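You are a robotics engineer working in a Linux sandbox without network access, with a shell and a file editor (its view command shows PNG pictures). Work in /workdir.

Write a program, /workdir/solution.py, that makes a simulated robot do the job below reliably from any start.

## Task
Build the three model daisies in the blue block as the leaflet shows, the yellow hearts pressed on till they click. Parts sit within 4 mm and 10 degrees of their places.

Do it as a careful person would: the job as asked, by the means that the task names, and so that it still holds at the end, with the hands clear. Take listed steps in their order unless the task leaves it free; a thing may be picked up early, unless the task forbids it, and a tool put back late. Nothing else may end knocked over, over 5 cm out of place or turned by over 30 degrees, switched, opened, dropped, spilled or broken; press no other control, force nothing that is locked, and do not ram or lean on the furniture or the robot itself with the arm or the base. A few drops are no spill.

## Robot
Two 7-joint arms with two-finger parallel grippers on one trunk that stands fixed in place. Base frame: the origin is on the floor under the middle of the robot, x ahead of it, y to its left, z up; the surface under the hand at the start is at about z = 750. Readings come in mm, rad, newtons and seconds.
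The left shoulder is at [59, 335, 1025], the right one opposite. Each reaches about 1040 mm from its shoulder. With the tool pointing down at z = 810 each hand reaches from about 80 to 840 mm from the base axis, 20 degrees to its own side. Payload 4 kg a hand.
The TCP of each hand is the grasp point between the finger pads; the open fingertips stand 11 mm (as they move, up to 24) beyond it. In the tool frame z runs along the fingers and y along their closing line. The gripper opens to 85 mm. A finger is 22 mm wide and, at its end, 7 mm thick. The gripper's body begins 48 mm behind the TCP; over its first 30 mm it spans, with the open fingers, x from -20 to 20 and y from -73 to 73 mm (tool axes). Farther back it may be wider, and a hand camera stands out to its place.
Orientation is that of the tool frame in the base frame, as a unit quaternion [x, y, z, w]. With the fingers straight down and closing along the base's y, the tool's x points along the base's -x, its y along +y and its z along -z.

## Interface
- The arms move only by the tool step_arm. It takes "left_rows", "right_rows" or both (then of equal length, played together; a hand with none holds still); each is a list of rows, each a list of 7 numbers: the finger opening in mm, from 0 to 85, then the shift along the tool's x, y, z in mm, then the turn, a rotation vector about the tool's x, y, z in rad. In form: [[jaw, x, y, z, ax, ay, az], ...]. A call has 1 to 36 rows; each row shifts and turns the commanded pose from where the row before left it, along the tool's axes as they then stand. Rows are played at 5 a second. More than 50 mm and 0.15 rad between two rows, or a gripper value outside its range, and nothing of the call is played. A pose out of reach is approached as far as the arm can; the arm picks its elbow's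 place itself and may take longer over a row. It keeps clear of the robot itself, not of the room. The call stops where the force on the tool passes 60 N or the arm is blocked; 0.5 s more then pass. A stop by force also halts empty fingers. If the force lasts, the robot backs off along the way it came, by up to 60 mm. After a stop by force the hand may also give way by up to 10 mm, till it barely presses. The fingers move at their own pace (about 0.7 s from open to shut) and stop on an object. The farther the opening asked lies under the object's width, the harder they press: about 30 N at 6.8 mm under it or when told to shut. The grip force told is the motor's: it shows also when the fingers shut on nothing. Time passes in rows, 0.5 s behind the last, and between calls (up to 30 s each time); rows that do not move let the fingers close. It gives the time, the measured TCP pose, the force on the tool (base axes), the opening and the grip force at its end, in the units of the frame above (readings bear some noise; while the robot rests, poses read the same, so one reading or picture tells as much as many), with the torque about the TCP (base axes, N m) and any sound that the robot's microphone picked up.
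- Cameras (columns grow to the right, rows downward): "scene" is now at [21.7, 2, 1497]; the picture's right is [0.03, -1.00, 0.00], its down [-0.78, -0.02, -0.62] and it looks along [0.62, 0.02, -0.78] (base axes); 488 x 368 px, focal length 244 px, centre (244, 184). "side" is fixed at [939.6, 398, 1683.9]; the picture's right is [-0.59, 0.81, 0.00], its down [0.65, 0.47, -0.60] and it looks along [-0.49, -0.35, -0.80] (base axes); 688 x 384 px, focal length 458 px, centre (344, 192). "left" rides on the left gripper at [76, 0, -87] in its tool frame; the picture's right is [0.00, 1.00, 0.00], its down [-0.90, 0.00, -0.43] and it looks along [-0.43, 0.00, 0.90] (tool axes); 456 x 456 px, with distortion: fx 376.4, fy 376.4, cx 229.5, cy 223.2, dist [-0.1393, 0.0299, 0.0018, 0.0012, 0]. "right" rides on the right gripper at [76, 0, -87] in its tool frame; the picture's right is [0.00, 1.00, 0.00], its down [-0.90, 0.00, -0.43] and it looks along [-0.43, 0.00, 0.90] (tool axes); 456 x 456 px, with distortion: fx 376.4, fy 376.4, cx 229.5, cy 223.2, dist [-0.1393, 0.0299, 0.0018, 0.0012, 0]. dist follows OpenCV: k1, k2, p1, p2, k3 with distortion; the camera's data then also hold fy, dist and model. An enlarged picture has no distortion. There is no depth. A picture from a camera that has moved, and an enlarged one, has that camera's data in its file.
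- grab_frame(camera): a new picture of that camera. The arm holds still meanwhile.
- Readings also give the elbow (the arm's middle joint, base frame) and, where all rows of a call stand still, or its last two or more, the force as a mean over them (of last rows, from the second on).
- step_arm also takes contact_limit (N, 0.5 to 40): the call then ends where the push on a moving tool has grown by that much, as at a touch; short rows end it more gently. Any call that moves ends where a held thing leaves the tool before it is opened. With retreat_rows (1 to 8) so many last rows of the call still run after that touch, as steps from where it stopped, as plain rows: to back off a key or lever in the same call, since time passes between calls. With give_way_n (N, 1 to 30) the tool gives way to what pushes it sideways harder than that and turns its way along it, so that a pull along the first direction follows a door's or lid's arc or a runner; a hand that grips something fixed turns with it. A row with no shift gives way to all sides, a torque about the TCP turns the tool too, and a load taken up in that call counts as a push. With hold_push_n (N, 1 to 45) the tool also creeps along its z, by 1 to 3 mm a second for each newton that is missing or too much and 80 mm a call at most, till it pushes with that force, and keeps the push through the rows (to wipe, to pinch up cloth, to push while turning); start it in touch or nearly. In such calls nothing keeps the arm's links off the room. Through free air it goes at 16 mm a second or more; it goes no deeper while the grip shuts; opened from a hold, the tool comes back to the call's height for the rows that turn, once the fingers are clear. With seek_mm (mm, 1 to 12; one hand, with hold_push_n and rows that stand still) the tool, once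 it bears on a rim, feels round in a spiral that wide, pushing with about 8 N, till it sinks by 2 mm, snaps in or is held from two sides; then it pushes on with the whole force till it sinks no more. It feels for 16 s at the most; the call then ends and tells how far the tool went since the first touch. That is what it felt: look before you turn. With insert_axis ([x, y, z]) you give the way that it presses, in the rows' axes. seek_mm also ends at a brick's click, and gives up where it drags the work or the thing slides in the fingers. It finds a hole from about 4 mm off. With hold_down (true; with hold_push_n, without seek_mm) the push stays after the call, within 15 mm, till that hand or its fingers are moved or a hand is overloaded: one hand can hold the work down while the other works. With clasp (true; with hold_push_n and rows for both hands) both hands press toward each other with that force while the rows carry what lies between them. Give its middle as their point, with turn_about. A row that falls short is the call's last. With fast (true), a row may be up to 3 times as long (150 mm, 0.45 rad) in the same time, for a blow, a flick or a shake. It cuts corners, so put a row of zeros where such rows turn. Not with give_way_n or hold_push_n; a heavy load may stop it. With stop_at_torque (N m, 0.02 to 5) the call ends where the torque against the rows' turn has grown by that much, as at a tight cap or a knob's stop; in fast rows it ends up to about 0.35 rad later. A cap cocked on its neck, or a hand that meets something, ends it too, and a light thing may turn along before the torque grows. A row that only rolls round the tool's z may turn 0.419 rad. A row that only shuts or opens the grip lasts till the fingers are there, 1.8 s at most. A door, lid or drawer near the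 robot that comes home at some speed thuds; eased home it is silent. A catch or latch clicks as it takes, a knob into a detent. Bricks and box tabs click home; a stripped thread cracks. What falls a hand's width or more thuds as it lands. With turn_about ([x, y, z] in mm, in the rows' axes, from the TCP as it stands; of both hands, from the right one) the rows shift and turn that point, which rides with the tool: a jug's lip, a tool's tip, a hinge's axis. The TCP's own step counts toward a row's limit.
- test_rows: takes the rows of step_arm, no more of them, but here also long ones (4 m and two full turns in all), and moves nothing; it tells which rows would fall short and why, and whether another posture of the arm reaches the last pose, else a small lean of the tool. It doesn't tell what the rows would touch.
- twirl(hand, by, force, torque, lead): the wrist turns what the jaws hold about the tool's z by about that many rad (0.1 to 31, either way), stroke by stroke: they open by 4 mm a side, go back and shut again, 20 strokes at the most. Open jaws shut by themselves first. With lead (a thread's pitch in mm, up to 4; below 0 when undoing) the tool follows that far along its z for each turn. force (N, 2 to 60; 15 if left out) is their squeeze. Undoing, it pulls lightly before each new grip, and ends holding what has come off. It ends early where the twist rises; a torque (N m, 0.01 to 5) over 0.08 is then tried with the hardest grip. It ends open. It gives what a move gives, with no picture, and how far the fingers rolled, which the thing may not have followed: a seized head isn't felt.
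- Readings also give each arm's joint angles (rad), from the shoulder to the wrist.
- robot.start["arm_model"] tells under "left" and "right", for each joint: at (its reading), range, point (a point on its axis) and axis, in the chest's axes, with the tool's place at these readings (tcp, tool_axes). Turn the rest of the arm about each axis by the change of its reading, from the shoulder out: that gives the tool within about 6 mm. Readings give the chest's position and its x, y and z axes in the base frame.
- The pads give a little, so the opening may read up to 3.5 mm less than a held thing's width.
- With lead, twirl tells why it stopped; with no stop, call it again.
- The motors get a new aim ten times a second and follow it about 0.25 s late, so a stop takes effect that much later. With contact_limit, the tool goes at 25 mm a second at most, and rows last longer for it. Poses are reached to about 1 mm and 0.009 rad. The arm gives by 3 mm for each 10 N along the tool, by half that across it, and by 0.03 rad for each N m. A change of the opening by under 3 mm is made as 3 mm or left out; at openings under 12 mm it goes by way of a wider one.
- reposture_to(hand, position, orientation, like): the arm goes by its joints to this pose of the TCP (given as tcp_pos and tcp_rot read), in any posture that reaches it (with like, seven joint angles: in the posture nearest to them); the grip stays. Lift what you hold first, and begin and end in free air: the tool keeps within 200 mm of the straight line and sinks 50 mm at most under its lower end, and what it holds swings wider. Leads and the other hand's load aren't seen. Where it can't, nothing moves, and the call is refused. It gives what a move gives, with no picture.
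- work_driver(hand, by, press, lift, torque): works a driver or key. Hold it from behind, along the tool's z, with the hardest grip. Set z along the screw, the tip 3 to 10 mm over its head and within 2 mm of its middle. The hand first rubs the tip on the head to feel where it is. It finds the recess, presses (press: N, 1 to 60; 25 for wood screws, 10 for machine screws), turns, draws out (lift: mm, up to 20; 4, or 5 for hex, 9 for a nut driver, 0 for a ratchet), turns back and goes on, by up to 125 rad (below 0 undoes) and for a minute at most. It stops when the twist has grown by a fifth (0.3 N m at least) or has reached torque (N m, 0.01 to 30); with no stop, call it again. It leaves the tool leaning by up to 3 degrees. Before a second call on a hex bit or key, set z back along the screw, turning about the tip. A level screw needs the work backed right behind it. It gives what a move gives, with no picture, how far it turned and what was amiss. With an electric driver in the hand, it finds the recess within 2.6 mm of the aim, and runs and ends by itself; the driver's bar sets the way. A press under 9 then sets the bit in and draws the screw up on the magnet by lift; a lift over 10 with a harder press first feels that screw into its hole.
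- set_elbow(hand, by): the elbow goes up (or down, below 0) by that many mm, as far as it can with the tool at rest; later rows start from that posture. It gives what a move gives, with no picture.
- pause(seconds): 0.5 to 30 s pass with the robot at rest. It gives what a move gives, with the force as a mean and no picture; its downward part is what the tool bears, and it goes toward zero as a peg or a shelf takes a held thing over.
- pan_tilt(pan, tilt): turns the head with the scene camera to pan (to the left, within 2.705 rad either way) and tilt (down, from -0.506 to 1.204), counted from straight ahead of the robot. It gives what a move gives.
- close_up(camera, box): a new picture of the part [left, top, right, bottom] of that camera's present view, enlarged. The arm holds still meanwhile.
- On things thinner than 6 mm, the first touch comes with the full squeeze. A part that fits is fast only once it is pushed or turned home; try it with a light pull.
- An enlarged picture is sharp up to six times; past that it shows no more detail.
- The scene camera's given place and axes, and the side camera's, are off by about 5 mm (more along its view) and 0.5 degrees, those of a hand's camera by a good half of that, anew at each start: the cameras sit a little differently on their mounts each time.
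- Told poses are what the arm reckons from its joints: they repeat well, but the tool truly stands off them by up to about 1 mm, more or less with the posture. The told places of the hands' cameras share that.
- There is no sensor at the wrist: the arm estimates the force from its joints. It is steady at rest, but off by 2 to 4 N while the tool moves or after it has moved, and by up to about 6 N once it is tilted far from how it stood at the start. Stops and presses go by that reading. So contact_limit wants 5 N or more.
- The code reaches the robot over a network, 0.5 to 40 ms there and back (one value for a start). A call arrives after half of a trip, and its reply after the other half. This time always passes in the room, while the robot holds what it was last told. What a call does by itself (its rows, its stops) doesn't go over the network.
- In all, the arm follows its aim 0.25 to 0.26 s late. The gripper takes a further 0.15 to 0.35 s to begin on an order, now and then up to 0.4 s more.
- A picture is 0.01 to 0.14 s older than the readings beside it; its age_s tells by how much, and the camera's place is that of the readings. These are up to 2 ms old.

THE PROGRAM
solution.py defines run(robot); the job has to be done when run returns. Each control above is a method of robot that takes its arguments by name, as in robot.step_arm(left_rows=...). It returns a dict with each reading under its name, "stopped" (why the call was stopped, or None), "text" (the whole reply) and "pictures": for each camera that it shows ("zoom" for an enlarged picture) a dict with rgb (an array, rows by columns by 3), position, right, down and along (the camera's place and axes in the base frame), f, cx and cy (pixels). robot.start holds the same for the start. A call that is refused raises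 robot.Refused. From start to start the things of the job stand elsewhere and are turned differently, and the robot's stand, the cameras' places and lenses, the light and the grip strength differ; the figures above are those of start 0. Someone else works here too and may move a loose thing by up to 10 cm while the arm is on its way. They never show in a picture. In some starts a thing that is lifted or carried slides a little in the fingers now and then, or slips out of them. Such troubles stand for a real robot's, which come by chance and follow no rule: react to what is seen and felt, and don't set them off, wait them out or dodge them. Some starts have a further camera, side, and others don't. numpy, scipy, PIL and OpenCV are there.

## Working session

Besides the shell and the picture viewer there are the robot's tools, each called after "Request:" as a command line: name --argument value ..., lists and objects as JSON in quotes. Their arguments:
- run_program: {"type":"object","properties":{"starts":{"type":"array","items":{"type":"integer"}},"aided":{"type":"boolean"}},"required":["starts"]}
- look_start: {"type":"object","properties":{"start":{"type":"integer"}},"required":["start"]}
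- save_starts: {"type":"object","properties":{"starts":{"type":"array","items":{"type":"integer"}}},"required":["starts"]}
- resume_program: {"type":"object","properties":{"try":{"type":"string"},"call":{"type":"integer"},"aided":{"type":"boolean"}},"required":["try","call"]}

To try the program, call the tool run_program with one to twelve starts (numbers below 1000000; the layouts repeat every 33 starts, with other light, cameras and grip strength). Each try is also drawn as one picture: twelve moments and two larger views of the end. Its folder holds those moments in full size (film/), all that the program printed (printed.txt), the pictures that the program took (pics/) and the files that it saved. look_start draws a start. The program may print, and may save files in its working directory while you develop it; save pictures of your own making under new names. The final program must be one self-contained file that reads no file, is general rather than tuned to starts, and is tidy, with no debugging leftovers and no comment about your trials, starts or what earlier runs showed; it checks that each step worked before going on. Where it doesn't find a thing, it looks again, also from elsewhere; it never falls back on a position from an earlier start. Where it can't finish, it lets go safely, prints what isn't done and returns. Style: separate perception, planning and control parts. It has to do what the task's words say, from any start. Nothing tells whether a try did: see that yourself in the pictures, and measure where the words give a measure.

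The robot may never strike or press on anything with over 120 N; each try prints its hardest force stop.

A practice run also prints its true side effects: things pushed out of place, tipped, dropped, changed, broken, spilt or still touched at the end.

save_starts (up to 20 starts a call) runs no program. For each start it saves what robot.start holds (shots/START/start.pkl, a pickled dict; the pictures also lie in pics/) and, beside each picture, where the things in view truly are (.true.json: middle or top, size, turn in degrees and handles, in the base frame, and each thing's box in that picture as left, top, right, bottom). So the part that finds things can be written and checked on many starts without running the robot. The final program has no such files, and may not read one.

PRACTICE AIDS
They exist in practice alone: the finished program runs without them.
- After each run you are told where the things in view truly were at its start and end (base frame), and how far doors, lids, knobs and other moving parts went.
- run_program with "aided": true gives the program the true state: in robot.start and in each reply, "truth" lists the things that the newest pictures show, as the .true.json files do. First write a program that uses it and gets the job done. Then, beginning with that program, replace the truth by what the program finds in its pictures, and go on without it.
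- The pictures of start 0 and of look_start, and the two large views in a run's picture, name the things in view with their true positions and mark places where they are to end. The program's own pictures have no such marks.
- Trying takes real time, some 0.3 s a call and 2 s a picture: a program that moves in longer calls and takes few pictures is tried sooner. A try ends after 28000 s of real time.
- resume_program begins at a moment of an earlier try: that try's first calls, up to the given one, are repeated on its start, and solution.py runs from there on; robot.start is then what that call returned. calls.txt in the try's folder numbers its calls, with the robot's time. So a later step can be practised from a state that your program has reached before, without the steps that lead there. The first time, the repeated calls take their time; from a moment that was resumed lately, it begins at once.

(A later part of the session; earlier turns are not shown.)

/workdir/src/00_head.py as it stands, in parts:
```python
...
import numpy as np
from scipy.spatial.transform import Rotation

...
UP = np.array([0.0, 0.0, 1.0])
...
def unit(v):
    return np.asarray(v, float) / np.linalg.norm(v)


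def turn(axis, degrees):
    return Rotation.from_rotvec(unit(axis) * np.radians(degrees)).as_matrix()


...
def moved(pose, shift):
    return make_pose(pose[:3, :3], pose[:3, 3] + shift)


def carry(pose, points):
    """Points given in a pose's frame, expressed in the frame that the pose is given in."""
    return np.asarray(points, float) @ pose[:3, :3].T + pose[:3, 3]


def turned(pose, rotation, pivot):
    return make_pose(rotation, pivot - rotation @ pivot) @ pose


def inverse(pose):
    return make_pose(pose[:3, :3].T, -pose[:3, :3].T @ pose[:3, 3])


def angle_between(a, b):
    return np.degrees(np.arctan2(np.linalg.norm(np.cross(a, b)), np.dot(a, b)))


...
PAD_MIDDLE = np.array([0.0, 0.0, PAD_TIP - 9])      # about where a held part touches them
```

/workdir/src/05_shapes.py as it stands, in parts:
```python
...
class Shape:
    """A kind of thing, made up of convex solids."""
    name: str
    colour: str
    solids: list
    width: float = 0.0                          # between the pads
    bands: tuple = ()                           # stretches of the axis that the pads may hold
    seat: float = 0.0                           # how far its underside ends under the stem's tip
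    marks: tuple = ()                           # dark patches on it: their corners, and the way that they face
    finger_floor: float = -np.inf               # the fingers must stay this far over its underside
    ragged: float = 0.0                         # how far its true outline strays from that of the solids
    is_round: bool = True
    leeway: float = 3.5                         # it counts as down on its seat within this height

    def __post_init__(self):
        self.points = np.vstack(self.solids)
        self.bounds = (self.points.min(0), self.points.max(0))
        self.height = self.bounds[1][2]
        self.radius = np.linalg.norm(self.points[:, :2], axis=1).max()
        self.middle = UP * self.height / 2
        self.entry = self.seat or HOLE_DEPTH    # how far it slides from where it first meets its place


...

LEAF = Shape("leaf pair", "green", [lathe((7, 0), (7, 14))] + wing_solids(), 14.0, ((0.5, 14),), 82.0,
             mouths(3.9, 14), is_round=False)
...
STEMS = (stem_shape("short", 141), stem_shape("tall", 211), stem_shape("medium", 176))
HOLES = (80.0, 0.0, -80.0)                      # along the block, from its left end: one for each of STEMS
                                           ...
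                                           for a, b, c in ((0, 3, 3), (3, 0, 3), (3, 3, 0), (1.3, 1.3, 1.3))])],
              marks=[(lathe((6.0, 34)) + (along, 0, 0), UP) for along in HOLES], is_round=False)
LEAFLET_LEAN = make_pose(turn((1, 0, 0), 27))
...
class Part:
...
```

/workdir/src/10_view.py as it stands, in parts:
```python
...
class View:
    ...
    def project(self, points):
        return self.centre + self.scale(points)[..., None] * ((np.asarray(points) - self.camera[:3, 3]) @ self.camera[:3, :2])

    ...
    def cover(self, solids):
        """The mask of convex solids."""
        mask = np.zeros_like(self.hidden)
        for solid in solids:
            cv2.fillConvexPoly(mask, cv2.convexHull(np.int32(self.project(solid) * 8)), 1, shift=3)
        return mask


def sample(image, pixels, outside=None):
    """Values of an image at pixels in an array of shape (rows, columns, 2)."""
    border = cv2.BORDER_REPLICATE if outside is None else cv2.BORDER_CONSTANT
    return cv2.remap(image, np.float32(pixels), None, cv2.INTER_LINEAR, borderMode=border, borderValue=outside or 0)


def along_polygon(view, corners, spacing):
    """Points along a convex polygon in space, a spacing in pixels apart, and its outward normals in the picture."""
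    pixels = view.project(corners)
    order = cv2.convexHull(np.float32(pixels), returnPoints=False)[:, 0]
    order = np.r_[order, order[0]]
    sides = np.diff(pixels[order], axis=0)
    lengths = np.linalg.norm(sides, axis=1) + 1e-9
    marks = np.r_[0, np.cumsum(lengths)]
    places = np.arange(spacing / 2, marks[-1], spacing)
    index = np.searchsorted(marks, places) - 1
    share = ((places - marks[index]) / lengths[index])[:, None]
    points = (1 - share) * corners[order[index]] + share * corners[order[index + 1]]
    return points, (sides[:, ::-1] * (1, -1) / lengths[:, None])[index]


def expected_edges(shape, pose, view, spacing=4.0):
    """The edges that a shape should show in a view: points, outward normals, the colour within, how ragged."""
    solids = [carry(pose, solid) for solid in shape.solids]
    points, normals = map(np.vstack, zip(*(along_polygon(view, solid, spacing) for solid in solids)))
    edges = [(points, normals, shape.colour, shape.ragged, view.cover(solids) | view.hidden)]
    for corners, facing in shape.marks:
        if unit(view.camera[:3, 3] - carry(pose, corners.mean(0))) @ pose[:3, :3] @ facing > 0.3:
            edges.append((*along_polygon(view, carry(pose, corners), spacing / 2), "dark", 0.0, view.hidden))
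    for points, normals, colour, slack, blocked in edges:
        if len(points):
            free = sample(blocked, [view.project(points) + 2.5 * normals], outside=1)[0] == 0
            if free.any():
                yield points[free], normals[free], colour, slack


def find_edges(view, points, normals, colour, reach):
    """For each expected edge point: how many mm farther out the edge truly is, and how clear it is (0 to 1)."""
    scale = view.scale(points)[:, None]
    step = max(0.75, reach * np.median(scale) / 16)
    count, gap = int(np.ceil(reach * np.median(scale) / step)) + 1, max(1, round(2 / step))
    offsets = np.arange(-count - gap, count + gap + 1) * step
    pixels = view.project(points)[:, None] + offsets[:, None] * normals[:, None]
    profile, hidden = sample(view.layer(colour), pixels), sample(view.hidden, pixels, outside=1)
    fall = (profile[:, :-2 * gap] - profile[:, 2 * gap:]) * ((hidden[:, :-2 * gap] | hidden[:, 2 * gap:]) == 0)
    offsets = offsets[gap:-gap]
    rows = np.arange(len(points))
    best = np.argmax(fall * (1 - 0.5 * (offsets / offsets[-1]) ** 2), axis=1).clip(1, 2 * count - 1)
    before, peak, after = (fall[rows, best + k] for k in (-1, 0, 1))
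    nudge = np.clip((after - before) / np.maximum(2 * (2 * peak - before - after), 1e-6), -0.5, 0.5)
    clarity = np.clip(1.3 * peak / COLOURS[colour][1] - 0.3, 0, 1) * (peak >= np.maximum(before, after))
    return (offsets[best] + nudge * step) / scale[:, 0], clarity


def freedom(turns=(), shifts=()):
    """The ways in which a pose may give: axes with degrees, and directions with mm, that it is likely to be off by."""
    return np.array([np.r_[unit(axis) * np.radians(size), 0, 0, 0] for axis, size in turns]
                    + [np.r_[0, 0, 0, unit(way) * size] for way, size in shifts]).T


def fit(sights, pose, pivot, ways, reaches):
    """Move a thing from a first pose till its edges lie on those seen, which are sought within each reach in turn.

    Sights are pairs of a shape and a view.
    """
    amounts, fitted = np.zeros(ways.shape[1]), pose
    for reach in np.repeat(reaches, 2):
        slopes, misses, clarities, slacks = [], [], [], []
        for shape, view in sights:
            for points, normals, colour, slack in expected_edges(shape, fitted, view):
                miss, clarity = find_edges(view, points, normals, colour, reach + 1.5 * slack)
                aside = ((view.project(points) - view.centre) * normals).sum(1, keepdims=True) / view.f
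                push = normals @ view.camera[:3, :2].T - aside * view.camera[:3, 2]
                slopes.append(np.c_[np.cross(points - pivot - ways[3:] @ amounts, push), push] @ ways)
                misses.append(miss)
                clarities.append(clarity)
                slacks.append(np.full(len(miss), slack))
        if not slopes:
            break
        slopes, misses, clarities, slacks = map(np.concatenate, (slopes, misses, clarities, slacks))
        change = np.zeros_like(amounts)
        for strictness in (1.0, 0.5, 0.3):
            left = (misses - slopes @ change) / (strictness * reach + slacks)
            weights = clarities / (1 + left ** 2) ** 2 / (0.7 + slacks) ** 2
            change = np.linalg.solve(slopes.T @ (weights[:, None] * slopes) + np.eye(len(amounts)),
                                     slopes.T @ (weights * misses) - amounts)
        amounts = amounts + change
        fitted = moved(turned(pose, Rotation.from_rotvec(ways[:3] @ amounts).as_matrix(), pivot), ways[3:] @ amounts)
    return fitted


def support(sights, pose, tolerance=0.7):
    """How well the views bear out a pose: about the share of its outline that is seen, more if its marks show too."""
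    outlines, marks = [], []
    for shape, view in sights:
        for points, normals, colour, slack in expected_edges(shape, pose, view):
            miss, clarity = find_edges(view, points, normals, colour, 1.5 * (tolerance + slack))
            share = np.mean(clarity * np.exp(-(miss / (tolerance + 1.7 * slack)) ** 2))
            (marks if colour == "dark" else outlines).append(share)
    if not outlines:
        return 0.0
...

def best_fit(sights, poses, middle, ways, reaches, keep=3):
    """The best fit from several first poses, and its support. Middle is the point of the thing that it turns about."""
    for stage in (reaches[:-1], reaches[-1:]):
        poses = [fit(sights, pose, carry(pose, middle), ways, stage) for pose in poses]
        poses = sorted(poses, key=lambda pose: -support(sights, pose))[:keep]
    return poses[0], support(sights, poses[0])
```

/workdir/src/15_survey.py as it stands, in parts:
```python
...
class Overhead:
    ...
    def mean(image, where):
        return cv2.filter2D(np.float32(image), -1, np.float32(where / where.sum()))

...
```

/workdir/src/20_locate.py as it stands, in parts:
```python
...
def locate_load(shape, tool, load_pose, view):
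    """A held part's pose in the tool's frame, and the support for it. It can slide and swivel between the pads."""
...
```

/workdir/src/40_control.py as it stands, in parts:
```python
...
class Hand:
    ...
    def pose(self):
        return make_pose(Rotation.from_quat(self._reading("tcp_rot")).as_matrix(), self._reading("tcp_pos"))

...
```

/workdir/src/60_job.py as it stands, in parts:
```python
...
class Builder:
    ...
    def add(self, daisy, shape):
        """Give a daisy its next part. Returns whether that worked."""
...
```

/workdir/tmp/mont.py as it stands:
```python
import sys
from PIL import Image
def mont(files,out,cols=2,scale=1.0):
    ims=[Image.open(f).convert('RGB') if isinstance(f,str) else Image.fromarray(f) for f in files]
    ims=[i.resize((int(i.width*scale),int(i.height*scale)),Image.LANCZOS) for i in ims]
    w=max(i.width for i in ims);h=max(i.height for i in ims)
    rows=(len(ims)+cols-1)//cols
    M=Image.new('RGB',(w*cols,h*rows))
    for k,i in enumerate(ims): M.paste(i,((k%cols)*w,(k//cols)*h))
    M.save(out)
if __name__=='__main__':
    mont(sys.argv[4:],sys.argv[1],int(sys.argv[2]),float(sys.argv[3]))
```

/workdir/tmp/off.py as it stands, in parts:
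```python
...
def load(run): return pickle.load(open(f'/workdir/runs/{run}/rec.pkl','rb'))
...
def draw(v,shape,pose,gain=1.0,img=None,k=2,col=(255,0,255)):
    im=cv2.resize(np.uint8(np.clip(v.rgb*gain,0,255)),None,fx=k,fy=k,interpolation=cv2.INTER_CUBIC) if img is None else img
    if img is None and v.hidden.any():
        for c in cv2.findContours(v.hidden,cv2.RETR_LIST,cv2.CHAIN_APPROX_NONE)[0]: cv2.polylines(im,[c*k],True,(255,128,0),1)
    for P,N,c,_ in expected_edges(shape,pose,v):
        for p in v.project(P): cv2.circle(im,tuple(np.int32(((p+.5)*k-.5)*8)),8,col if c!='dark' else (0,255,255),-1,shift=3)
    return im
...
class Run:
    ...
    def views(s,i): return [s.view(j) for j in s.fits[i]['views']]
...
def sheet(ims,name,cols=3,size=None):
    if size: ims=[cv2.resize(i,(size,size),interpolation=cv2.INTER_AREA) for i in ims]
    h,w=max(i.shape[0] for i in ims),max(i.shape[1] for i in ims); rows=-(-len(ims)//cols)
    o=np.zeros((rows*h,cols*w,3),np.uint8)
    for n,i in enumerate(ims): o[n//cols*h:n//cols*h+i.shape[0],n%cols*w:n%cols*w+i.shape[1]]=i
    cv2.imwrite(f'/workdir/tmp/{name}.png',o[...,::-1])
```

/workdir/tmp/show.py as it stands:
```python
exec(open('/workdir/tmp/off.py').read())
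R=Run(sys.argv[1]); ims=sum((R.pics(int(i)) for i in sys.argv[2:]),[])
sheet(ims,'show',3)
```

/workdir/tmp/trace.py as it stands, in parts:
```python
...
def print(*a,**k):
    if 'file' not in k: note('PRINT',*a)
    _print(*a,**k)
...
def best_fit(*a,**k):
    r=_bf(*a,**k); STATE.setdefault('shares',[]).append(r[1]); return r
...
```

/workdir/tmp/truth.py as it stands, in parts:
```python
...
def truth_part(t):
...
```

View /workdir/tmp/show.png

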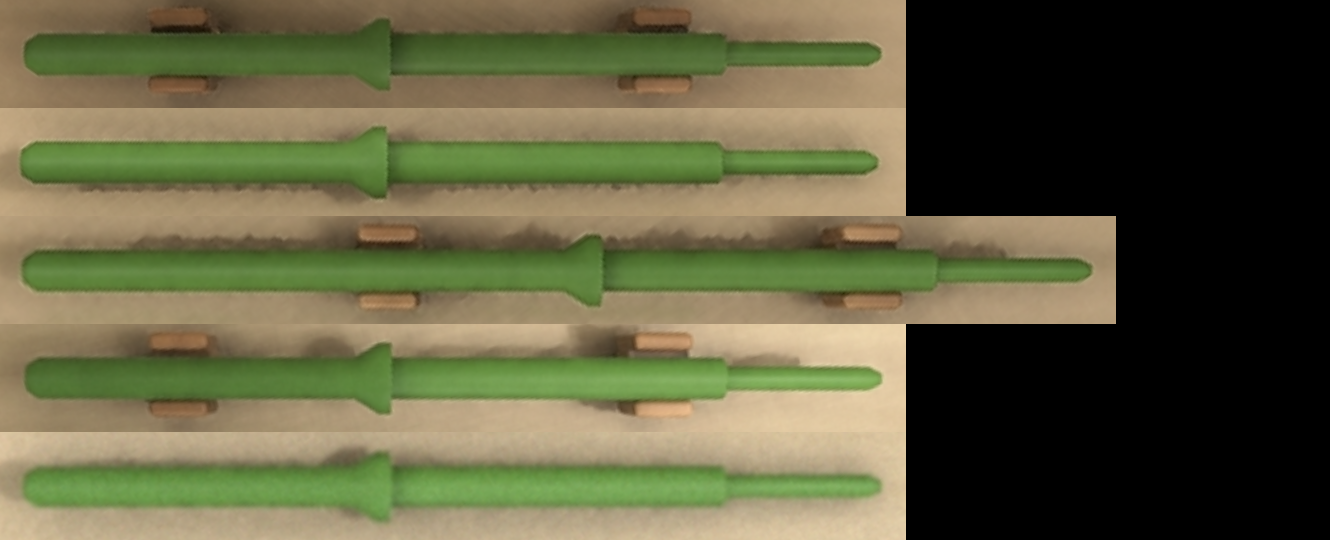

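```bash
cd /workdir && python3 - <<'EOF'
import pickle
R=pickle.load(open('runs/012_start0/rec.pkl','rb'))
seen=set()
for t in R[-1]['truth']+R[10]['truth']:
    if t['name'] not in seen: seen.add(t['name']); print({k:v for k,v in t.items() if k not in('box','boxes')})
EOF
sed -n 1,400p src/15_survey.py | grep -n "def \|fit(\|support(" 
```

```text
{'name': 'stoneware flower block', 'centre': [592.0, 20.0, 779.0], 'size': [236.0, 84.0, 34.0], 'yaw': -91.0, 'tilt': 0, 'foot_top_z': [762.0, 796.0]}
{'name': 'short daisy stem', 'centre': [594.0, 101.0, 839.0], 'size': [12.0, 12.0, 141.0], 'yaw': 88.0, 'tilt': 0, 'foot_top_z': [768.0, 909.0]}
{'name': 'daisy leaf pair', 'centre': [584.0, -67.0, 803.0], 'size': [74.0, 16.0, 14.0], 'yaw': 112.0, 'tilt': 0, 'foot_top_z': [796.0, 810.0]}
{'name': 'daisy calyx', 'centre': [580.0, 167.0, 768.0], 'size': [18.0, 18.0, 11.0], 'yaw': 132.0, 'tilt': 0, 'foot_top_z': [762.0, 773.0]}
{'name': 'daisy petal ring', 'centre': [394.0, -139.0, 768.0], 'size': [62.0, 59.0, 12.0], 'yaw': 37.0, 'tilt': 0, 'foot_top_z': [762.0, 774.0]}
{'name': 'tall daisy stem', 'centre': [591.0, 19.0, 874.0], 'size': [12.0, 12.0, 211.0], 'yaw': 28.0, 'tilt': 1, 'foot_top_z': [768.0, 980.0]}
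{'name': 'medium daisy stem', 'centre': [591.0, -57.0, 857.0], 'size': [12.0, 12.0, 176.0], 'yaw': -39.0, 'tilt': 3, 'foot_top_z': [768.0, 945.0]}
{'name': 'daisy heart', 'centre': [391.0, -222.0, 770.0], 'size': [22.0, 22.0, 16.0], 'yaw': 10.0, 'tilt': 0, 'foot_top_z': [762.0, 778.0]}
11:    def __init__(self, views, area, masked=()):
25:    def blobs(self, mask, least_area, opening=2):
33:def bounding_box(points):
41:def slide_into_place(part, views, reaches, give=12.0, twist=5.0):
44:    part.pose = fit([(part.shape, view) for view in views], part.pose, part.middle, ways, reaches)
47:def spot_block(overhead, views):
61:def spot_board(overhead, block):
75:def spot_leaflet(overhead, views, board, wood):
92:def lying(shape, middle, yaw):
99:def stem_in(blob, axis, eye):
110:def spot_coloured(overhead, eye):
129:def spot_rings(overhead):
134:    def mean(image, where):
151:def spot_parts(views, area, masked):
```

```bash
cd /workdir && python3 - <<'EOF'
import re
p='src/10_view.py'; s=open(p).read()
old=s[s.index('def along_polygon'):s.index('def find_edges')]
new='''def along_polygon(view, corners, spacing):
    """Points along a convex polygon in space, a spacing in pixels apart, and its outward normals in the picture."""
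    pixels = view.project(corners)
    order = cv2.convexHull(np.float32(pixels), returnPoints=False)[:, 0]
    order = np.r_[order, order[0]]
    sides = np.diff(pixels[order], axis=0)
    lengths = np.linalg.norm(sides, axis=1) + 1e-9
    marks = np.r_[0, np.cumsum(lengths)]
    places = np.arange(spacing / 2, marks[-1], max(spacing, marks[-1] / 3000))
    index = np.searchsorted(marks, places) - 1
    share = ((places - marks[index]) / lengths[index])[:, None]
    points = (1 - share) * corners[order[index]] + share * corners[order[index + 1]]
    return points, (sides[:, ::-1] * (1, -1) / lengths[:, None])[index]


def expected_edges(shape, pose, view, spacing=4.0):
    """The edges that a shape should show in a view: points, outward normals, the colour within, how ragged."""
    solids = [carry(pose, solid) for solid in shape.solids]
    points, normals = map(np.vstack, zip(*(along_polygon(view, solid, spacing) for solid in solids)))
    edges = [(points, normals, shape.colour, shape.ragged, view.cover(solids) | view.hidden)]
    for corners, facing in shape.marks:
        if unit(view.camera[:3, 3] - carry(pose, corners.mean(0))) @ pose[:3, :3] @ facing > 0.3:
            edges.append((*along_polygon(view, carry(pose, corners), spacing / 2), "dark", 0.0, view.hidden))
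    for points, normals, colour, slack, blocked in edges:
        if len(points):
            free = sample(blocked, [view.project(points) + 2.5 * normals], outside=1)[0] == 0
            if free.any():
                yield points[free], normals[free], colour, slack


'''
s=s.replace(old,new)
old=s[s.index('def fit(sights'):s.index('def best_fit')]
new='''def fit(sights, pose, pivot, ways, reaches):
    """Move a thing from a first pose till its edges lie on those seen, which are sought within each reach in turn.

    Sights are pairs of a shape and a view. Blur and gloss let each outline seem a little too wide or too narrow,
    so its swell is fitted along with the pose.
    """
    amounts, fitted = np.zeros(ways.shape[1]), pose
    for reach in np.repeat(reaches, 2):
        slopes, swells, misses, clarities, slacks = [], [], [], [], []
        for shape, view in sights:
            for points, normals, colour, slack in expected_edges(shape, fitted, view):
                miss, clarity = find_edges(view, points, normals, colour, reach + 1.5 * slack)
                aside = ((view.project(points) - view.centre) * normals).sum(1, keepdims=True) / view.f
                push = normals @ view.camera[:3, :2].T - aside * view.camera[:3, 2]
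                slopes.append(np.c_[np.cross(points - pivot - ways[3:] @ amounts, push), push] @ ways)
                swells.append(np.full((len(miss), 1), shape.swell))
                misses.append(miss)
                clarities.append(clarity)
                slacks.append(np.full(len(miss), slack))
        if not slopes:
            break
        slopes, misses, clarities, slacks = map(np.concatenate, (slopes, misses, clarities, slacks))
        slopes, so_far = np.c_[slopes, block_diag(*swells)], np.r_[amounts, np.zeros(len(swells))]
        change = np.zeros_like(so_far)
        for strictness in (1.0, 0.5, 0.3):
            left = (misses - slopes @ change) / (strictness * reach + slacks)
            weights = clarities / (1 + left ** 2) ** 2 / (0.7 + slacks) ** 2
            change = np.linalg.solve(slopes.T @ (weights[:, None] * slopes) + np.eye(len(so_far)),
                                     slopes.T @ (weights * misses) - so_far)
        amounts = amounts + change[:len(amounts)]
        fitted = moved(turned(pose, Rotation.from_rotvec(ways[:3] @ amounts).as_matrix(), pivot), ways[3:] @ amounts)
    return fitted


def support(sights, pose, tolerance=0.7):
    """How well the views bear out a pose: about the share of its outline that is seen, more if its marks show too.

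    A short stretch of outline counts for less than a long one.
    """
    outlines, marks = [], []
    for shape, view in sights:
        for points, normals, colour, slack in expected_edges(shape, pose, view):
            miss, clarity = find_edges(view, points, normals, colour, 1.5 * (tolerance + slack))
            agreement = clarity * np.exp(-(miss / (tolerance + 1.7 * slack)) ** 2)
            if colour == "dark":
                marks.append(agreement.mean())
            else:
                outlines.append(agreement.sum() / max(len(agreement), 0.5 * len(agreement) + 25))
    if not outlines:
        return 0.0
    return np.prod(outlines) ** (1 / len(outlines)) + 0.25 * np.sum(np.array(marks) - 0.2) / len(sights)


'''
s=s.replace(old,new); open(p,'w').write(s)
p='src/00_head.py'; s=open(p).read()
s=s.replace("from scipy.spatial","from scipy.linalg import block_diag\nfrom scipy.spatial"); open(p,'w').write(s)
p='src/05_shapes.py'; s=open(p).read()
s=s.replace("    is_round: bool = True\n","    swell: float = 0.4                          # how much wider or narrower it may look\n    is_round: bool = True\n")
s=s.replace("((0.5, 14),), 82.0,","((0.5, 14),), 81.0,").replace("for along in HOLES], is_round=False)","for along in HOLES], swell=1.5, is_round=False)")
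open(p,'w').write(s)
EOF
cat > tmp/t_load.py <<'EOF'
exec(open('/workdir/tmp/off.py').read())
def tnear(r,sh,pose):
    c=carry(pose,sh.height/2*UP); T=[t for t in r['truth'] if (truth_part(t) or Part(None,None)).shape is sh]
    return min(T,key=lambda t:np.linalg.norm(t['centre']-c)) if T else None
for run in sys.argv[1:]:
    R=Run(run); n=0
    for i,f in enumerate(R.fits):
        if f['name']!='locate_load': continue
        r=R.rec[f['views'][0]]; sh=R.shape(i); tool=r['tool']
        if 'pick' in r['ctx']: lp=inverse(tool)@f['before']; n=0; print()
        n+=1
        if n>4 or i>60 and sh in STEMS: continue
        lp,s=locate_load(sh,tool,lp,R.views(i)[0]); t=tnear(r,sh,tool@lp)
        if t is None: continue
        tc=carry(inverse(tool),t['centre'])
        print(run[-2:],i,sh.name[:6],r['ctx'][-2][:4],'true',tc.round(1),'err',(carry(lp,sh.height/2*UP)-tc).round(1),'tilt %.1f/%d'%(angle_between((tool@lp)[:3,2],UP),t['tilt']),'s %.2f'%s)
EOF
python3 tmp/t_load.py 012_start0 012_start16 | grep -v '^$' | head -70
```

```text
t0 3 short  pick true [ 9.3 -0.5 21.5] err [-0.2  0.7  3.5] tilt 92.6/90 s 0.91
t0 4 short  line true [ 9.3 -0.3 21.9] err [-0.1  0.6  2.3] tilt 3.0/0 s 0.78
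t0 6 short  line true [ 9.9 -0.3 22. ] err [-0.7  0.6  2. ] tilt 3.1/0 s 0.85
t0 8 short  line true [ 9.7  0.  22.4] err [-0.5  0.3  1.5] tilt 3.4/1 s 0.85
t0 17 short  pick true [-2.5 -0.8 32.5] err [ 0.7  0.4 -0.1] tilt 93.0/92 s 0.73
t0 18 short  line true [-2.7  0.3 32.7] err [-1.4 -0.7  3.1] tilt 2.6/1 s 0.86
t0 23 medium pick true [23.1  0.1 31.8] err [-0.4  0.1  2.3] tilt 92.1/90 s 0.90
t0 24 medium line true [22.6 -0.5 32. ] err [0.2 0.7 1.6] tilt 2.5/0 s 0.77
t0 26 medium line true [23.1 -0.4 31.1] err [0.2 0.7 1.7] tilt 2.9/1 s 0.71
t0 28 medium line true [22.4 -0.  31.6] err [-0.9  0.3  4.5] tilt 5.4/1 s 0.82
t0 39 medium pick true [18.1 -1.4 46.5] err [-1.7  0.7  3.4] tilt 91.0/88 s 0.62
t0 40 medium line true [17.6 -0.8 46.2] err [-0.9  0.1  3.6] tilt 1.9/5 s 0.54
t0 45 tall s pick true [-27.8   0.   -3.3] err [ 1.3  0.1 -0.4] tilt 90.0/90 s 0.94
t0 46 tall s line true [-28.6   0.1  -3.3] err [0.5 0.  4.8] tilt 2.4/1 s 0.87
t0 48 tall s line true [-28.2  -0.   -2.7] err [0.3 0.2 4.2] tilt 2.7/2 s 0.88
t0 50 tall s line true [-28.9  -0.3  -3.2] err [1.  0.5 4.7] tilt 2.5/2 s 0.91
t0 67 leaf p pick true [-8.1  0.5 19.1] err [ 1.4 -0.4 -0.6] tilt 0.3/0 s 0.59
t0 68 leaf p line true [-7.5  0.2 19.3] err [ 1.1 -0.1 -1. ] tilt 1.9/2 s 0.62
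t0 73 leaf p pick true [-7.9 -0.  20.3] err [ 1.2  0.1 -1.3] tilt 0.0/0 s 0.49
t0 74 leaf p line true [-8.2 -0.3 20. ] err [ 1.6  0.4 -0.8] tilt 2.4/2 s 0.57
t0 76 leaf p line true [-8.   0.2 19.3] err [ 1.8 -0.1 -0.8] tilt 23.9/24 s 0.58
t0 78 leaf p set_ true [-7.2  0.5 19.3] err [ 1.1 -0.5 -1.4] tilt 2.5/2 s 0.56
t0 81 leaf p pick true [-8.1  0.5 19.4] err [ 1.1 -0.4 -0.6] tilt 0.2/0 s 0.57
t0 82 leaf p line true [-8.4  0.  18.8] err [1.5 0.1 0.1] tilt 5.9/6 s 0.18
16 3 short  pick true [ 9.4 -0.3 23. ] err [ 1.3  0.4 -1.6] tilt 90.2/90 s 0.79
16 4 short  line true [ 9.   0.4 22.6] err [-0.9 -0.5  4.4] tilt 6.7/1 s 0.81
16 6 short  line true [ 9.6 -0.1 22.9] err [-1.1  0.1  4.1] tilt 6.2/1 s 0.83
16 8 short  line true [ 9.6  0.6 22.4] err [-1.1 -0.6  4.4] tilt 6.0/1 s 0.82
16 17 short  pick true [ 3.2 -0.3 26. ] err [-2.7 -0.4  6.6] tilt 101.1/92 s 0.76
16 18 short  line true [ 2.7 -0.3 25.3] err [-2.4 -0.4  7.5] tilt 8.6/1 s 0.63
16 20 short  set_ true [ 2.3 -0.3 26.3] err [-2.  -0.3  6.9] tilt 87.3/79 s 0.75
16 23 short  pick true [ 2.9 -0.3 26.9] err [0.1 1.1 0.1] tilt 92.2/92 s 0.57
16 24 short  line true [ 3.3 -0.1 26.2] err [ 1.4  0.7 -2.6] tilt 6.3/12 s 0.67
16 26 short  line true [ 3.1 -0.7 26. ] err [ 0.4  0.5 -1.4] tilt 16.6/14 s 0.78
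16 28 short  set_ true [ 3.1  0.3 26.8] err [ 0.1 -0.5 -0.6] tilt 86.8/84 s 0.80
16 31 short  pick true [ 3.2 -0.2 27.5] err [-1.  -0.3  3.6] tilt 96.1/93 s 0.75
16 32 short  set_ true [ 3.5 -0.6 27.5] err [-0.8  0.2  2.7] tilt 89.1/85 s 0.80
16 35 short  pick true [ 1.4  0.3 31.8] err [-1.8 -0.5  2.7] tilt 95.3/92 s 0.84
16 36 short  line true [ 1.   0.4 30.8] err [-1.4 -0.3  3.4] tilt 3.5/1 s 0.80
16 38 short  line true [ 1.1  1.  30.7] err [-1.7 -0.5  6.8] tilt 7.6/2 s 0.69
16 40 short  line true [ 0.7  1.2 30.6] err [-1.2 -0.8  7. ] tilt 7.6/3 s 0.65
16 53 medium pick true [25.7 -0.  29.7] err [ 0.5  0.2 -0.5] tilt 89.8/90 s 0.70
16 54 medium line true [25.3  0.2 29.6] err [-1.9 -0.3  5.6] tilt 2.7/5 s 0.72
16 56 medium line true [26.   0.8 29.6] err [-2.8 -0.8  5.8] tilt 2.8/6 s 0.72
16 58 medium line true [25.9  0.8 28.3] err [-2.8 -0.9  7. ] tilt 2.8/7 s 0.70
16 164 leaf p pick true [-9.5  0.3 24.9] err [ 0.  -0.3 -0.8] tilt 0.2/0 s 0.41
16 165 leaf p line true [-10.6  -0.2  25.1] err [ 1.4  0.2 -1. ] tilt 0.3/0 s 0.49
16 172 leaf p pick true [-6.9 -0.1 18.4] err [ 1.1  0.2 -0.4] tilt 0.3/0 s 0.61
16 173 leaf p set_ true [-7.   0.4 18.1] err [ 1.7 -0.3 -0.8] tilt 0.6/1 s 0.65
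16 176 leaf p pick true [-6.9 -0.1 20.8] err [ 0.2  0.2 -1.3] tilt 0.3/0 s 0.37
16 177 leaf p line true [-8.   0.5 20.2] err [ 1.6 -0.3 -0.8] tilt 3.0/3 s 0.49
16 184 leaf p pick true [-8.9  0.8 21.9] err [ 1.4 -0.8 -1.4] tilt 0.3/0 s 0.60
16 185 leaf p line true [-9.4  0.  21.8] err [ 2.3  0.  -1.4] tilt 0.8/1 s 0.42
16 187 leaf p set_ true [-8.3 -0.6 22.2] err [ 1.   0.6 -1.7] tilt 0.7/1 s 0.66
16 190 leaf p pick true [-6.9 -0.5 18.9] err [-0.1  0.5 -0.7] tilt 0.2/0 s 0.61
16 191 leaf p line true [-8.2 -0.3 19.1] err [ 1.5  0.4 -1. ] tilt 0.1/0 s 0.43
16 193 leaf p set_ true [-7.6 -0.3 19.5] err [ 0.7  0.3 -1.4] tilt 0.5/1 s 0.64
16 196 leaf p pick true [-6.9 -0.2 19.2] err [ 0.2  0.1 -0.4] tilt 0.4/0 s 0.57
16 197 leaf p line true [-7.8  0.3 19.1] err [ 1.2 -0.3 -0.5] tilt 0.1/0 s 0.43
16 199 leaf p set_ true [-7.7 -0.1 19.5] err [ 0.9  0.1 -0.7] tilt 0.2/0 s 0.69
16 202 leaf p pick true [-7.4 -0.2 19.1] err [ 0.4  0.2 -0.6] tilt 0.2/0 s 0.58
16 203 leaf p line true [-8.7 -0.3 19. ] err [ 1.2  0.1 -0.7] tilt 0.3/1 s 0.15
16 205 leaf p set_ true [-7.9 -0.6 18.3] err [ 0.   0.5 -0. ] tilt 0.1/1 s 0.23
16 208 leaf p pick true [-6.8  0.4 19.4] err [ 0.3 -0.4 -0.9] tilt 0.2/0 s 0.58
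16 209 leaf p line true [-8.   0.4 18.2] err [ 1.2 -0.6 -0. ] tilt 0.2/1 s 0.14
16 211 leaf p set_ true [-7.4 -0.3 18.9] err [ 0.   0.3 -0.8] tilt 0.1/1 s 0.21
16 214 leaf p pick true [-7.3 -0.5 19.9] err [ 0.2  0.5 -0.7] tilt 0.3/0 s 0.61
16 215 leaf p line true [-8.6 -0.4 20.1] err [ 1.8  0.5 -1. ] tilt 0.1/0 s 0.45
16 217 leaf p set_ true [-7.7 -0.4 19.9] err [ 0.2  0.4 -0.7] tilt 0.3/1 s 0.23
16 220 leaf p pick true [-7.7 -0.1 19.2] err [ 0.5  0.1 -0.7] tilt 0.3/0 s 0.60
```

```bash
cd /workdir && python3 tmp/show.py 012_start16 17 18 202 203 209 165 && grep -B12 -A3 "\[203\]" runs/012_start16/trace.txt | sed 's/  */ /g' | cut -c1-140
```

```text
1547.2 recover 
1547.2 set_down right 
1555.0 locate_load s 0.70 0.69 d [ 0.1 0.2 -0.3] turn 0.0 tilt 0.1 | err [-0.1 -0.2 -0.1] ttilt 0 [199]
1561.3 survey 
1567.1 spotted lea(411,33) cal(355,305) lea(469,-79) cal(449,269) cal(515,158) hea(497,-360) hea(383,-398) hea(354,-212) pet(359,-287) pet(4
1567.1 _inspect leaf pair@[410.7 32.6 769. ] 
1578.5 locate_part s 0.64 0.65 d [-0.2 -4.2 0. ] turn 0.1 tilt 0.0 | err [ 0.4 -1.7 0. ] ttilt 0 [200]
1578.5 pick leaf pair@[410.4 28.3 769. ] right cost 1.8 tilt 33 
1591.2 relocate s 0.88 d [-0.4 1.7 0. ] turn 0.2 tilt 0.0 | err [0.1 0. 0. ] ttilt 0 [201]
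1596.9 width 14.0
1598.6 locate_load s 0.70 0.69 d [-0.1 -0.1 0.2] turn 0.3 tilt 0.3 | err [-0.2 0.2 -0.5] ttilt 0 [202]
1598.6 fit right medium 
1606.0 locate_load s 0.15 0.24 d [-0.2 -0.5 0.4] turn 0.0 tilt 0.2 | err [0.1 0.5 0.5] ttilt 1 [203]
1606.0 locate_stem s 0.03 NONE [204]
1606.0 PRINT Trying again: the tip of the medium stem isn't where it was
1606.0 recover 
```

View /workdir/tmp/show.png

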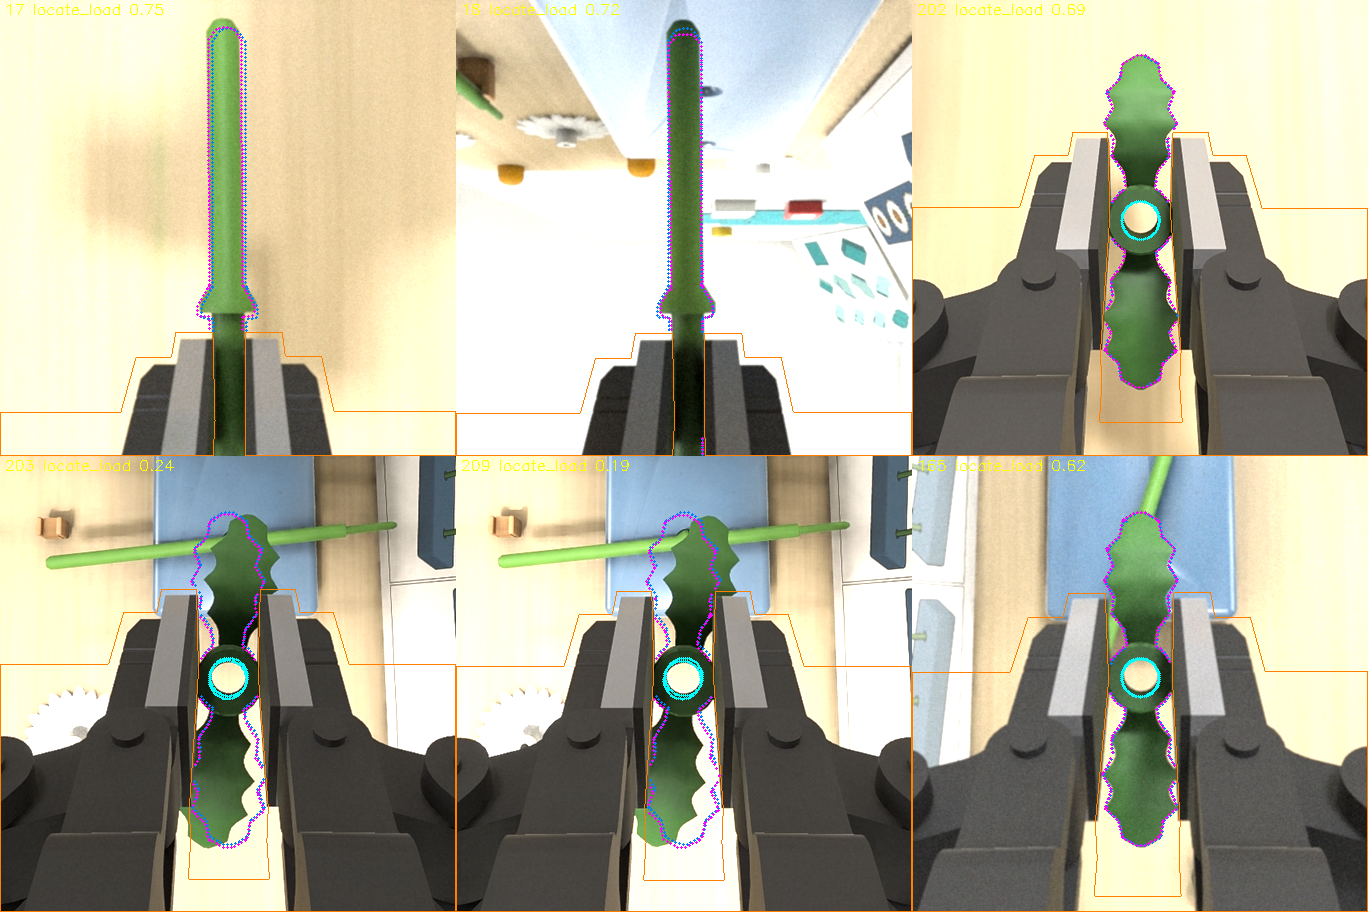

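```bash
cd /workdir && cat > tmp/d1.py <<'EOF'
exec(open('/workdir/tmp/off.py').read())
ims=[]
for run,i in (('012_start16',17),('012_start0',3),('012_start0',23)):
    R=Run(run); f=R.fits[i]; v=R.views(i)[0]; sh=R.shape(i); tool=R.rec[f['views'][0]]['tool']
    across,closing,along=tool[:3,:3].T
    pose=f['before']; grip=carry(inverse(inverse(tool)@pose),PAD_MIDDLE)*UP
    ways=freedom([(closing,.6),(across,.5),(along,.5)],[(across,1.5),(closing,.6),(along,1.5)])
    p,s=best_fit([(sh,v)],[pose],grip,ways,(2.5,1.4,.8))
    print(i,s,carry(inverse(pose),p[:3,3]),(inverse(tool)@p)[:3,3]-(inverse(tool)@pose)[:3,3])
    for P,N,c,_ in expected_edges(sh,p,v):
        m,cl=find_edges(v,P,N,c,2.5); z=carry(inverse(p),P)[:,2]; k=np.abs(N[:,1])>.5
        print(np.c_[z,N[:,1],m,cl][k].T.round(1))
    ims.append(draw(v,sh,p,1.2,k=2)[:760,300:620])
sheet(ims,'show',3)
EOF
python3 tmp/d1.py
```

```text
17 0.5412291999303148 [-2.43 -1.25 -1.25] [ 2.16 -1.25 -1.68]
[[ 1.6  0.9  0.2  0.   0.   0.   0.   0.   0.5  1.2  1.9 60.  60.  60.  60.  60.  60.  53.5 54.3 55.  55.7 56.4 57.2 57.9]
 [-0.6 -0.6 -0.6 -0.9 -1.  -1.  -1.  -0.7 -0.6 -0.6 -0.6  1.   1.   1.   1.   1.   1.  -0.5 -0.5 -0.5 -0.5 -0.5 -0.5 -0.5]
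 [-0.3 -0.2 -0.2 -0.2 -0.2 -0.2 -0.2 -0.2 -0.1 -0.2 -0.3 -0.2 -0.2 -0.2 -0.2 -0.3 -0.3 -0.2 -0.4 -0.4 -0.4 -0.4 -0.2 -0.3]
 [ 1.   1.   1.   1.   1.   1.   1.   1.   1.   1.   1.   1.   1.   1.   1.   1.   1.   1.   1.   1.   1.   1.   1.   1. ]]
3 0.8682672007140414 [-1.5   0.32 -1.82] [ 2.35  0.32 -0.18]
[[ 2.   1.5  0.6 -0.   0.   0.  -0.   0.4  1.3  2.  60.  60.  60.  60.  60.  60.  57.3 56.5 55.7 54.9 54.1]
 [-0.6 -0.7 -0.7 -0.8 -1.  -1.  -0.9 -0.7 -0.7 -0.6  1.   1.   1.   1.   1.   1.  -0.5 -0.5 -0.5 -0.5 -0.5]
 [-0.2 -0.1 -0.  -0.1 -0.1 -0.1 -0.1 -0.  -0.1 -0.2 -0.2 -0.4 -0.4 -0.3 -0.3 -0.1 -0.2 -0.3 -0.3 -0.4 -0.3]
 [ 1.   1.   1.   1.   1.   1.   1.   1.   1.   1.   1.   1.   0.   1.   1.   1.   0.   1.   1.   1.   1. ]]
23 0.79665322271732 [-1.11  0.33 -0.84] [ 1.33  0.33 -0.42]
[[ 2.   0.5 -0.   0.   1.2 95.  95.  95.  95.  88.5]
 [-0.7 -0.8 -1.  -1.  -0.7  1.   1.   1.   0.8 -0.5]
 [-0.2 -0.1 -0.1 -0.1 -0.  -0.2 -0.2 -0.2 -0.4  0. ]
 [ 1.   1.   1.   1.   1.   1.   1.   1.   1.   1. ]]
```

View /workdir/tmp/show.png

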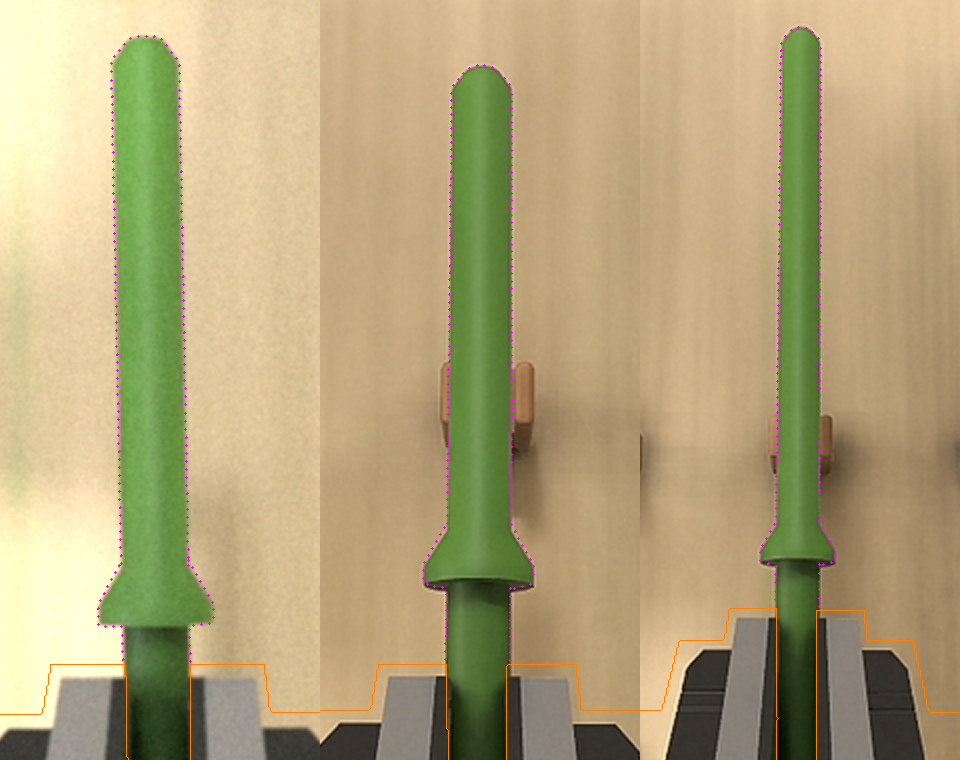

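```bash
cd /workdir && sed -n 1,46p src/15_survey.py; sed -n 92,160p src/15_survey.py
```

```text
# ======================================================================================================
# Perception: what lies where on the table
# ======================================================================================================

WORK_AREA = np.array([[130.0, -620.0], [900.0, 620.0]])


class Overhead:
    """Views laid out on a plane just over the board, one pixel to the mm; rows run along x, columns along y."""

    def __init__(self, views, area, masked=()):
        self.corner = np.r_[np.round(area[0]), BOARD_Z + 4]
        points = self.corner + np.stack([*np.indices(np.int32(area[1] - area[0])), np.zeros(np.int32(area[1] - area[0]))], 2)
        rgb, inset = np.full(points.shape, 120, np.uint8), np.zeros(points.shape[:2])
        for view in views:
            pixels = view.project(points)
            hidden = cv2.dilate(view.cover(masked) | view.hidden, np.ones((7, 7)))
            margin = np.minimum(pixels, np.array(hidden.shape[::-1]) - 1 - pixels).min(2) * (sample(hidden, pixels) == 0)
            smooth = cv2.GaussianBlur(view.rgb, (0, 0), 0.35 * max(1.0, view.scale(points.mean((0, 1)))))
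            rgb[margin > inset] = sample(smooth, pixels)[margin > inset]
            inset = np.maximum(inset, margin)
        self.seen = inset > 0
        self.red, self.green, self.blue = np.log(cv2.GaussianBlur(rgb.astype(np.float32), (0, 0), 0.7) + 7).transpose(2, 0, 1)

    def blobs(self, mask, least_area, opening=2):
        """The connected patches of a mask as arrays of points, the largest first."""
        mask = cv2.morphologyEx(np.uint8(mask & self.seen), cv2.MORPH_OPEN, np.ones((opening, opening)))
        count, labels, stats, _ = cv2.connectedComponentsWithStats(mask)
        large = sorted((i for i in range(1, count) if stats[i, 4] >= least_area), key=lambda i: -stats[i, 4])
        return [self.corner + np.pad(np.argwhere(labels == i), ((0, 0), (0, 1))) for i in large]


def bounding_box(points):
    """The tightest rectangle round points on a level: its pose, with x along it, its length and its width."""
    centre, (length, width), angle = cv2.minAreaRect(np.float32(points[:, :2]))
    if length < width:
        length, width, angle = width, length, angle + 90
    return make_pose(turn(UP, angle % 180), (*centre, points[0, 2])), length, width


def slide_into_place(part, views, reaches, give=12.0, twist=5.0):
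    """Fit a thing that stands flat."""
    ways = freedom([(UP, twist)], [((1, 0, 0), give), ((0, 1, 0), give)])
    part.pose = fit([(part.shape, view) for view in views], part.pose, part.middle, ways, reaches)


def lying(shape, middle, yaw):
    """A part as it most likely lies: a stem on its rests, anything else upright."""
    rotation = turn(UP, yaw) @ turn((0, 1, 0), 90 if shape in STEMS else 0)
    height = REST_HEIGHT if shape in STEMS else shape.height / 2
    return Part(shape, make_pose(rotation, (*middle[:2], BOARD_Z + height) - rotation @ shape.middle))


def stem_in(blob, axis, eye):
    """The stem whose shaft, without the thin peg, makes this blob."""
    along = (blob - blob.mean(0)) @ axis
    widths = np.convolve(np.bincount(np.int32(along - along.min())), np.ones(5), "same")
    ends = along.min() + np.flatnonzero(widths > 0.68 * np.median(widths))[[0, -1]]
    middle = blob.mean(0) + ends.mean() * axis
    nearer = (BOARD_Z + REST_HEIGHT - middle[2]) / (eye[2] - middle[2])
    shape = min(STEMS, key=lambda stem: abs(stem.height - CALYX.seat - np.ptp(ends) * (1 - nearer)))
    return lying(shape, middle + nearer * (eye - middle), azimuth(axis))


def spot_coloured(overhead, eye):
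    """The green and yellow parts on an overhead map that was seen from the place eye."""
    red, green, blue = overhead.red, overhead.green, overhead.blue
    parts = []
    for blob in overhead.blobs(np.minimum(green - red, green - blue) > 0.2, 70):
        pose, length, width = bounding_box(blob)
        axis = np.linalg.svd(blob - blob.mean(0), full_matrices=False)[2][0]
        if length > 100 and len(blob) < 11.5 * length:
            parts.append(stem_in(blob, axis, eye))
        elif length > 38 and len(blob) > 250:
            parts.append(lying(LEAF, blob.mean(0), azimuth(axis)))
        elif length <= 38 and width > 8:
            parts.append(lying(CALYX, pose[:3, 3], 0))
    for blob in overhead.blobs((green - blue > 0.9) & (red > green), 130, 4):
        if len(blob) < 1300:
            parts.append(lying(HEART, blob.mean(0), 0))
    return parts


def spot_rings(overhead):
    """Pale discs with the lines of petals in them, the clearest first."""
    rows, columns = np.indices((81, 81)) - 40
    radius, sector = np.hypot(rows, columns), np.int32(np.arctan2(rows, columns) % (2 * np.pi) / (np.pi / 4))

    def mean(image, where):
        return cv2.filter2D(np.float32(image), -1, np.float32(where / where.sum()))

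    inner = mean(overhead.blue, radius < 20)
    steps = np.sort([inner - mean(overhead.blue, (radius > 33) & (radius < 38) & (sector == k)) for k in range(8)], axis=0)
    grain = mean(np.abs(overhead.blue - cv2.GaussianBlur(overhead.blue, (0, 0), 2.5)), radius < 17)
    tint = mean(np.abs(overhead.red - overhead.blue) + np.abs(overhead.red - overhead.green), radius < 20)
    score = np.minimum(steps[1] + 0.5 * steps[2:5].mean(0), 20 * grain) * (tint < 0.42) * (mean(overhead.seen, radius < 22) > 0.97)
    ranking = cv2.GaussianBlur(np.float32(score + steps.mean(0)), (0, 0), 3) * (score > 0.12)
    parts = []
    while ranking.max() > 0.25 and len(parts) < 4:
        row, column = np.unravel_index(ranking.argmax(), ranking.shape)
        parts.append(lying(RING, overhead.corner + (row, column, 0), 0))
        cv2.circle(ranking, (int(column), int(row)), 42, 0, -1)
    return parts


def spot_parts(views, area, masked):
    overhead = Overhead(views, area, masked)
    return spot_coloured(overhead, np.mean([view.camera[:3, 3] for view in views], axis=0)) + spot_rings(overhead)
```

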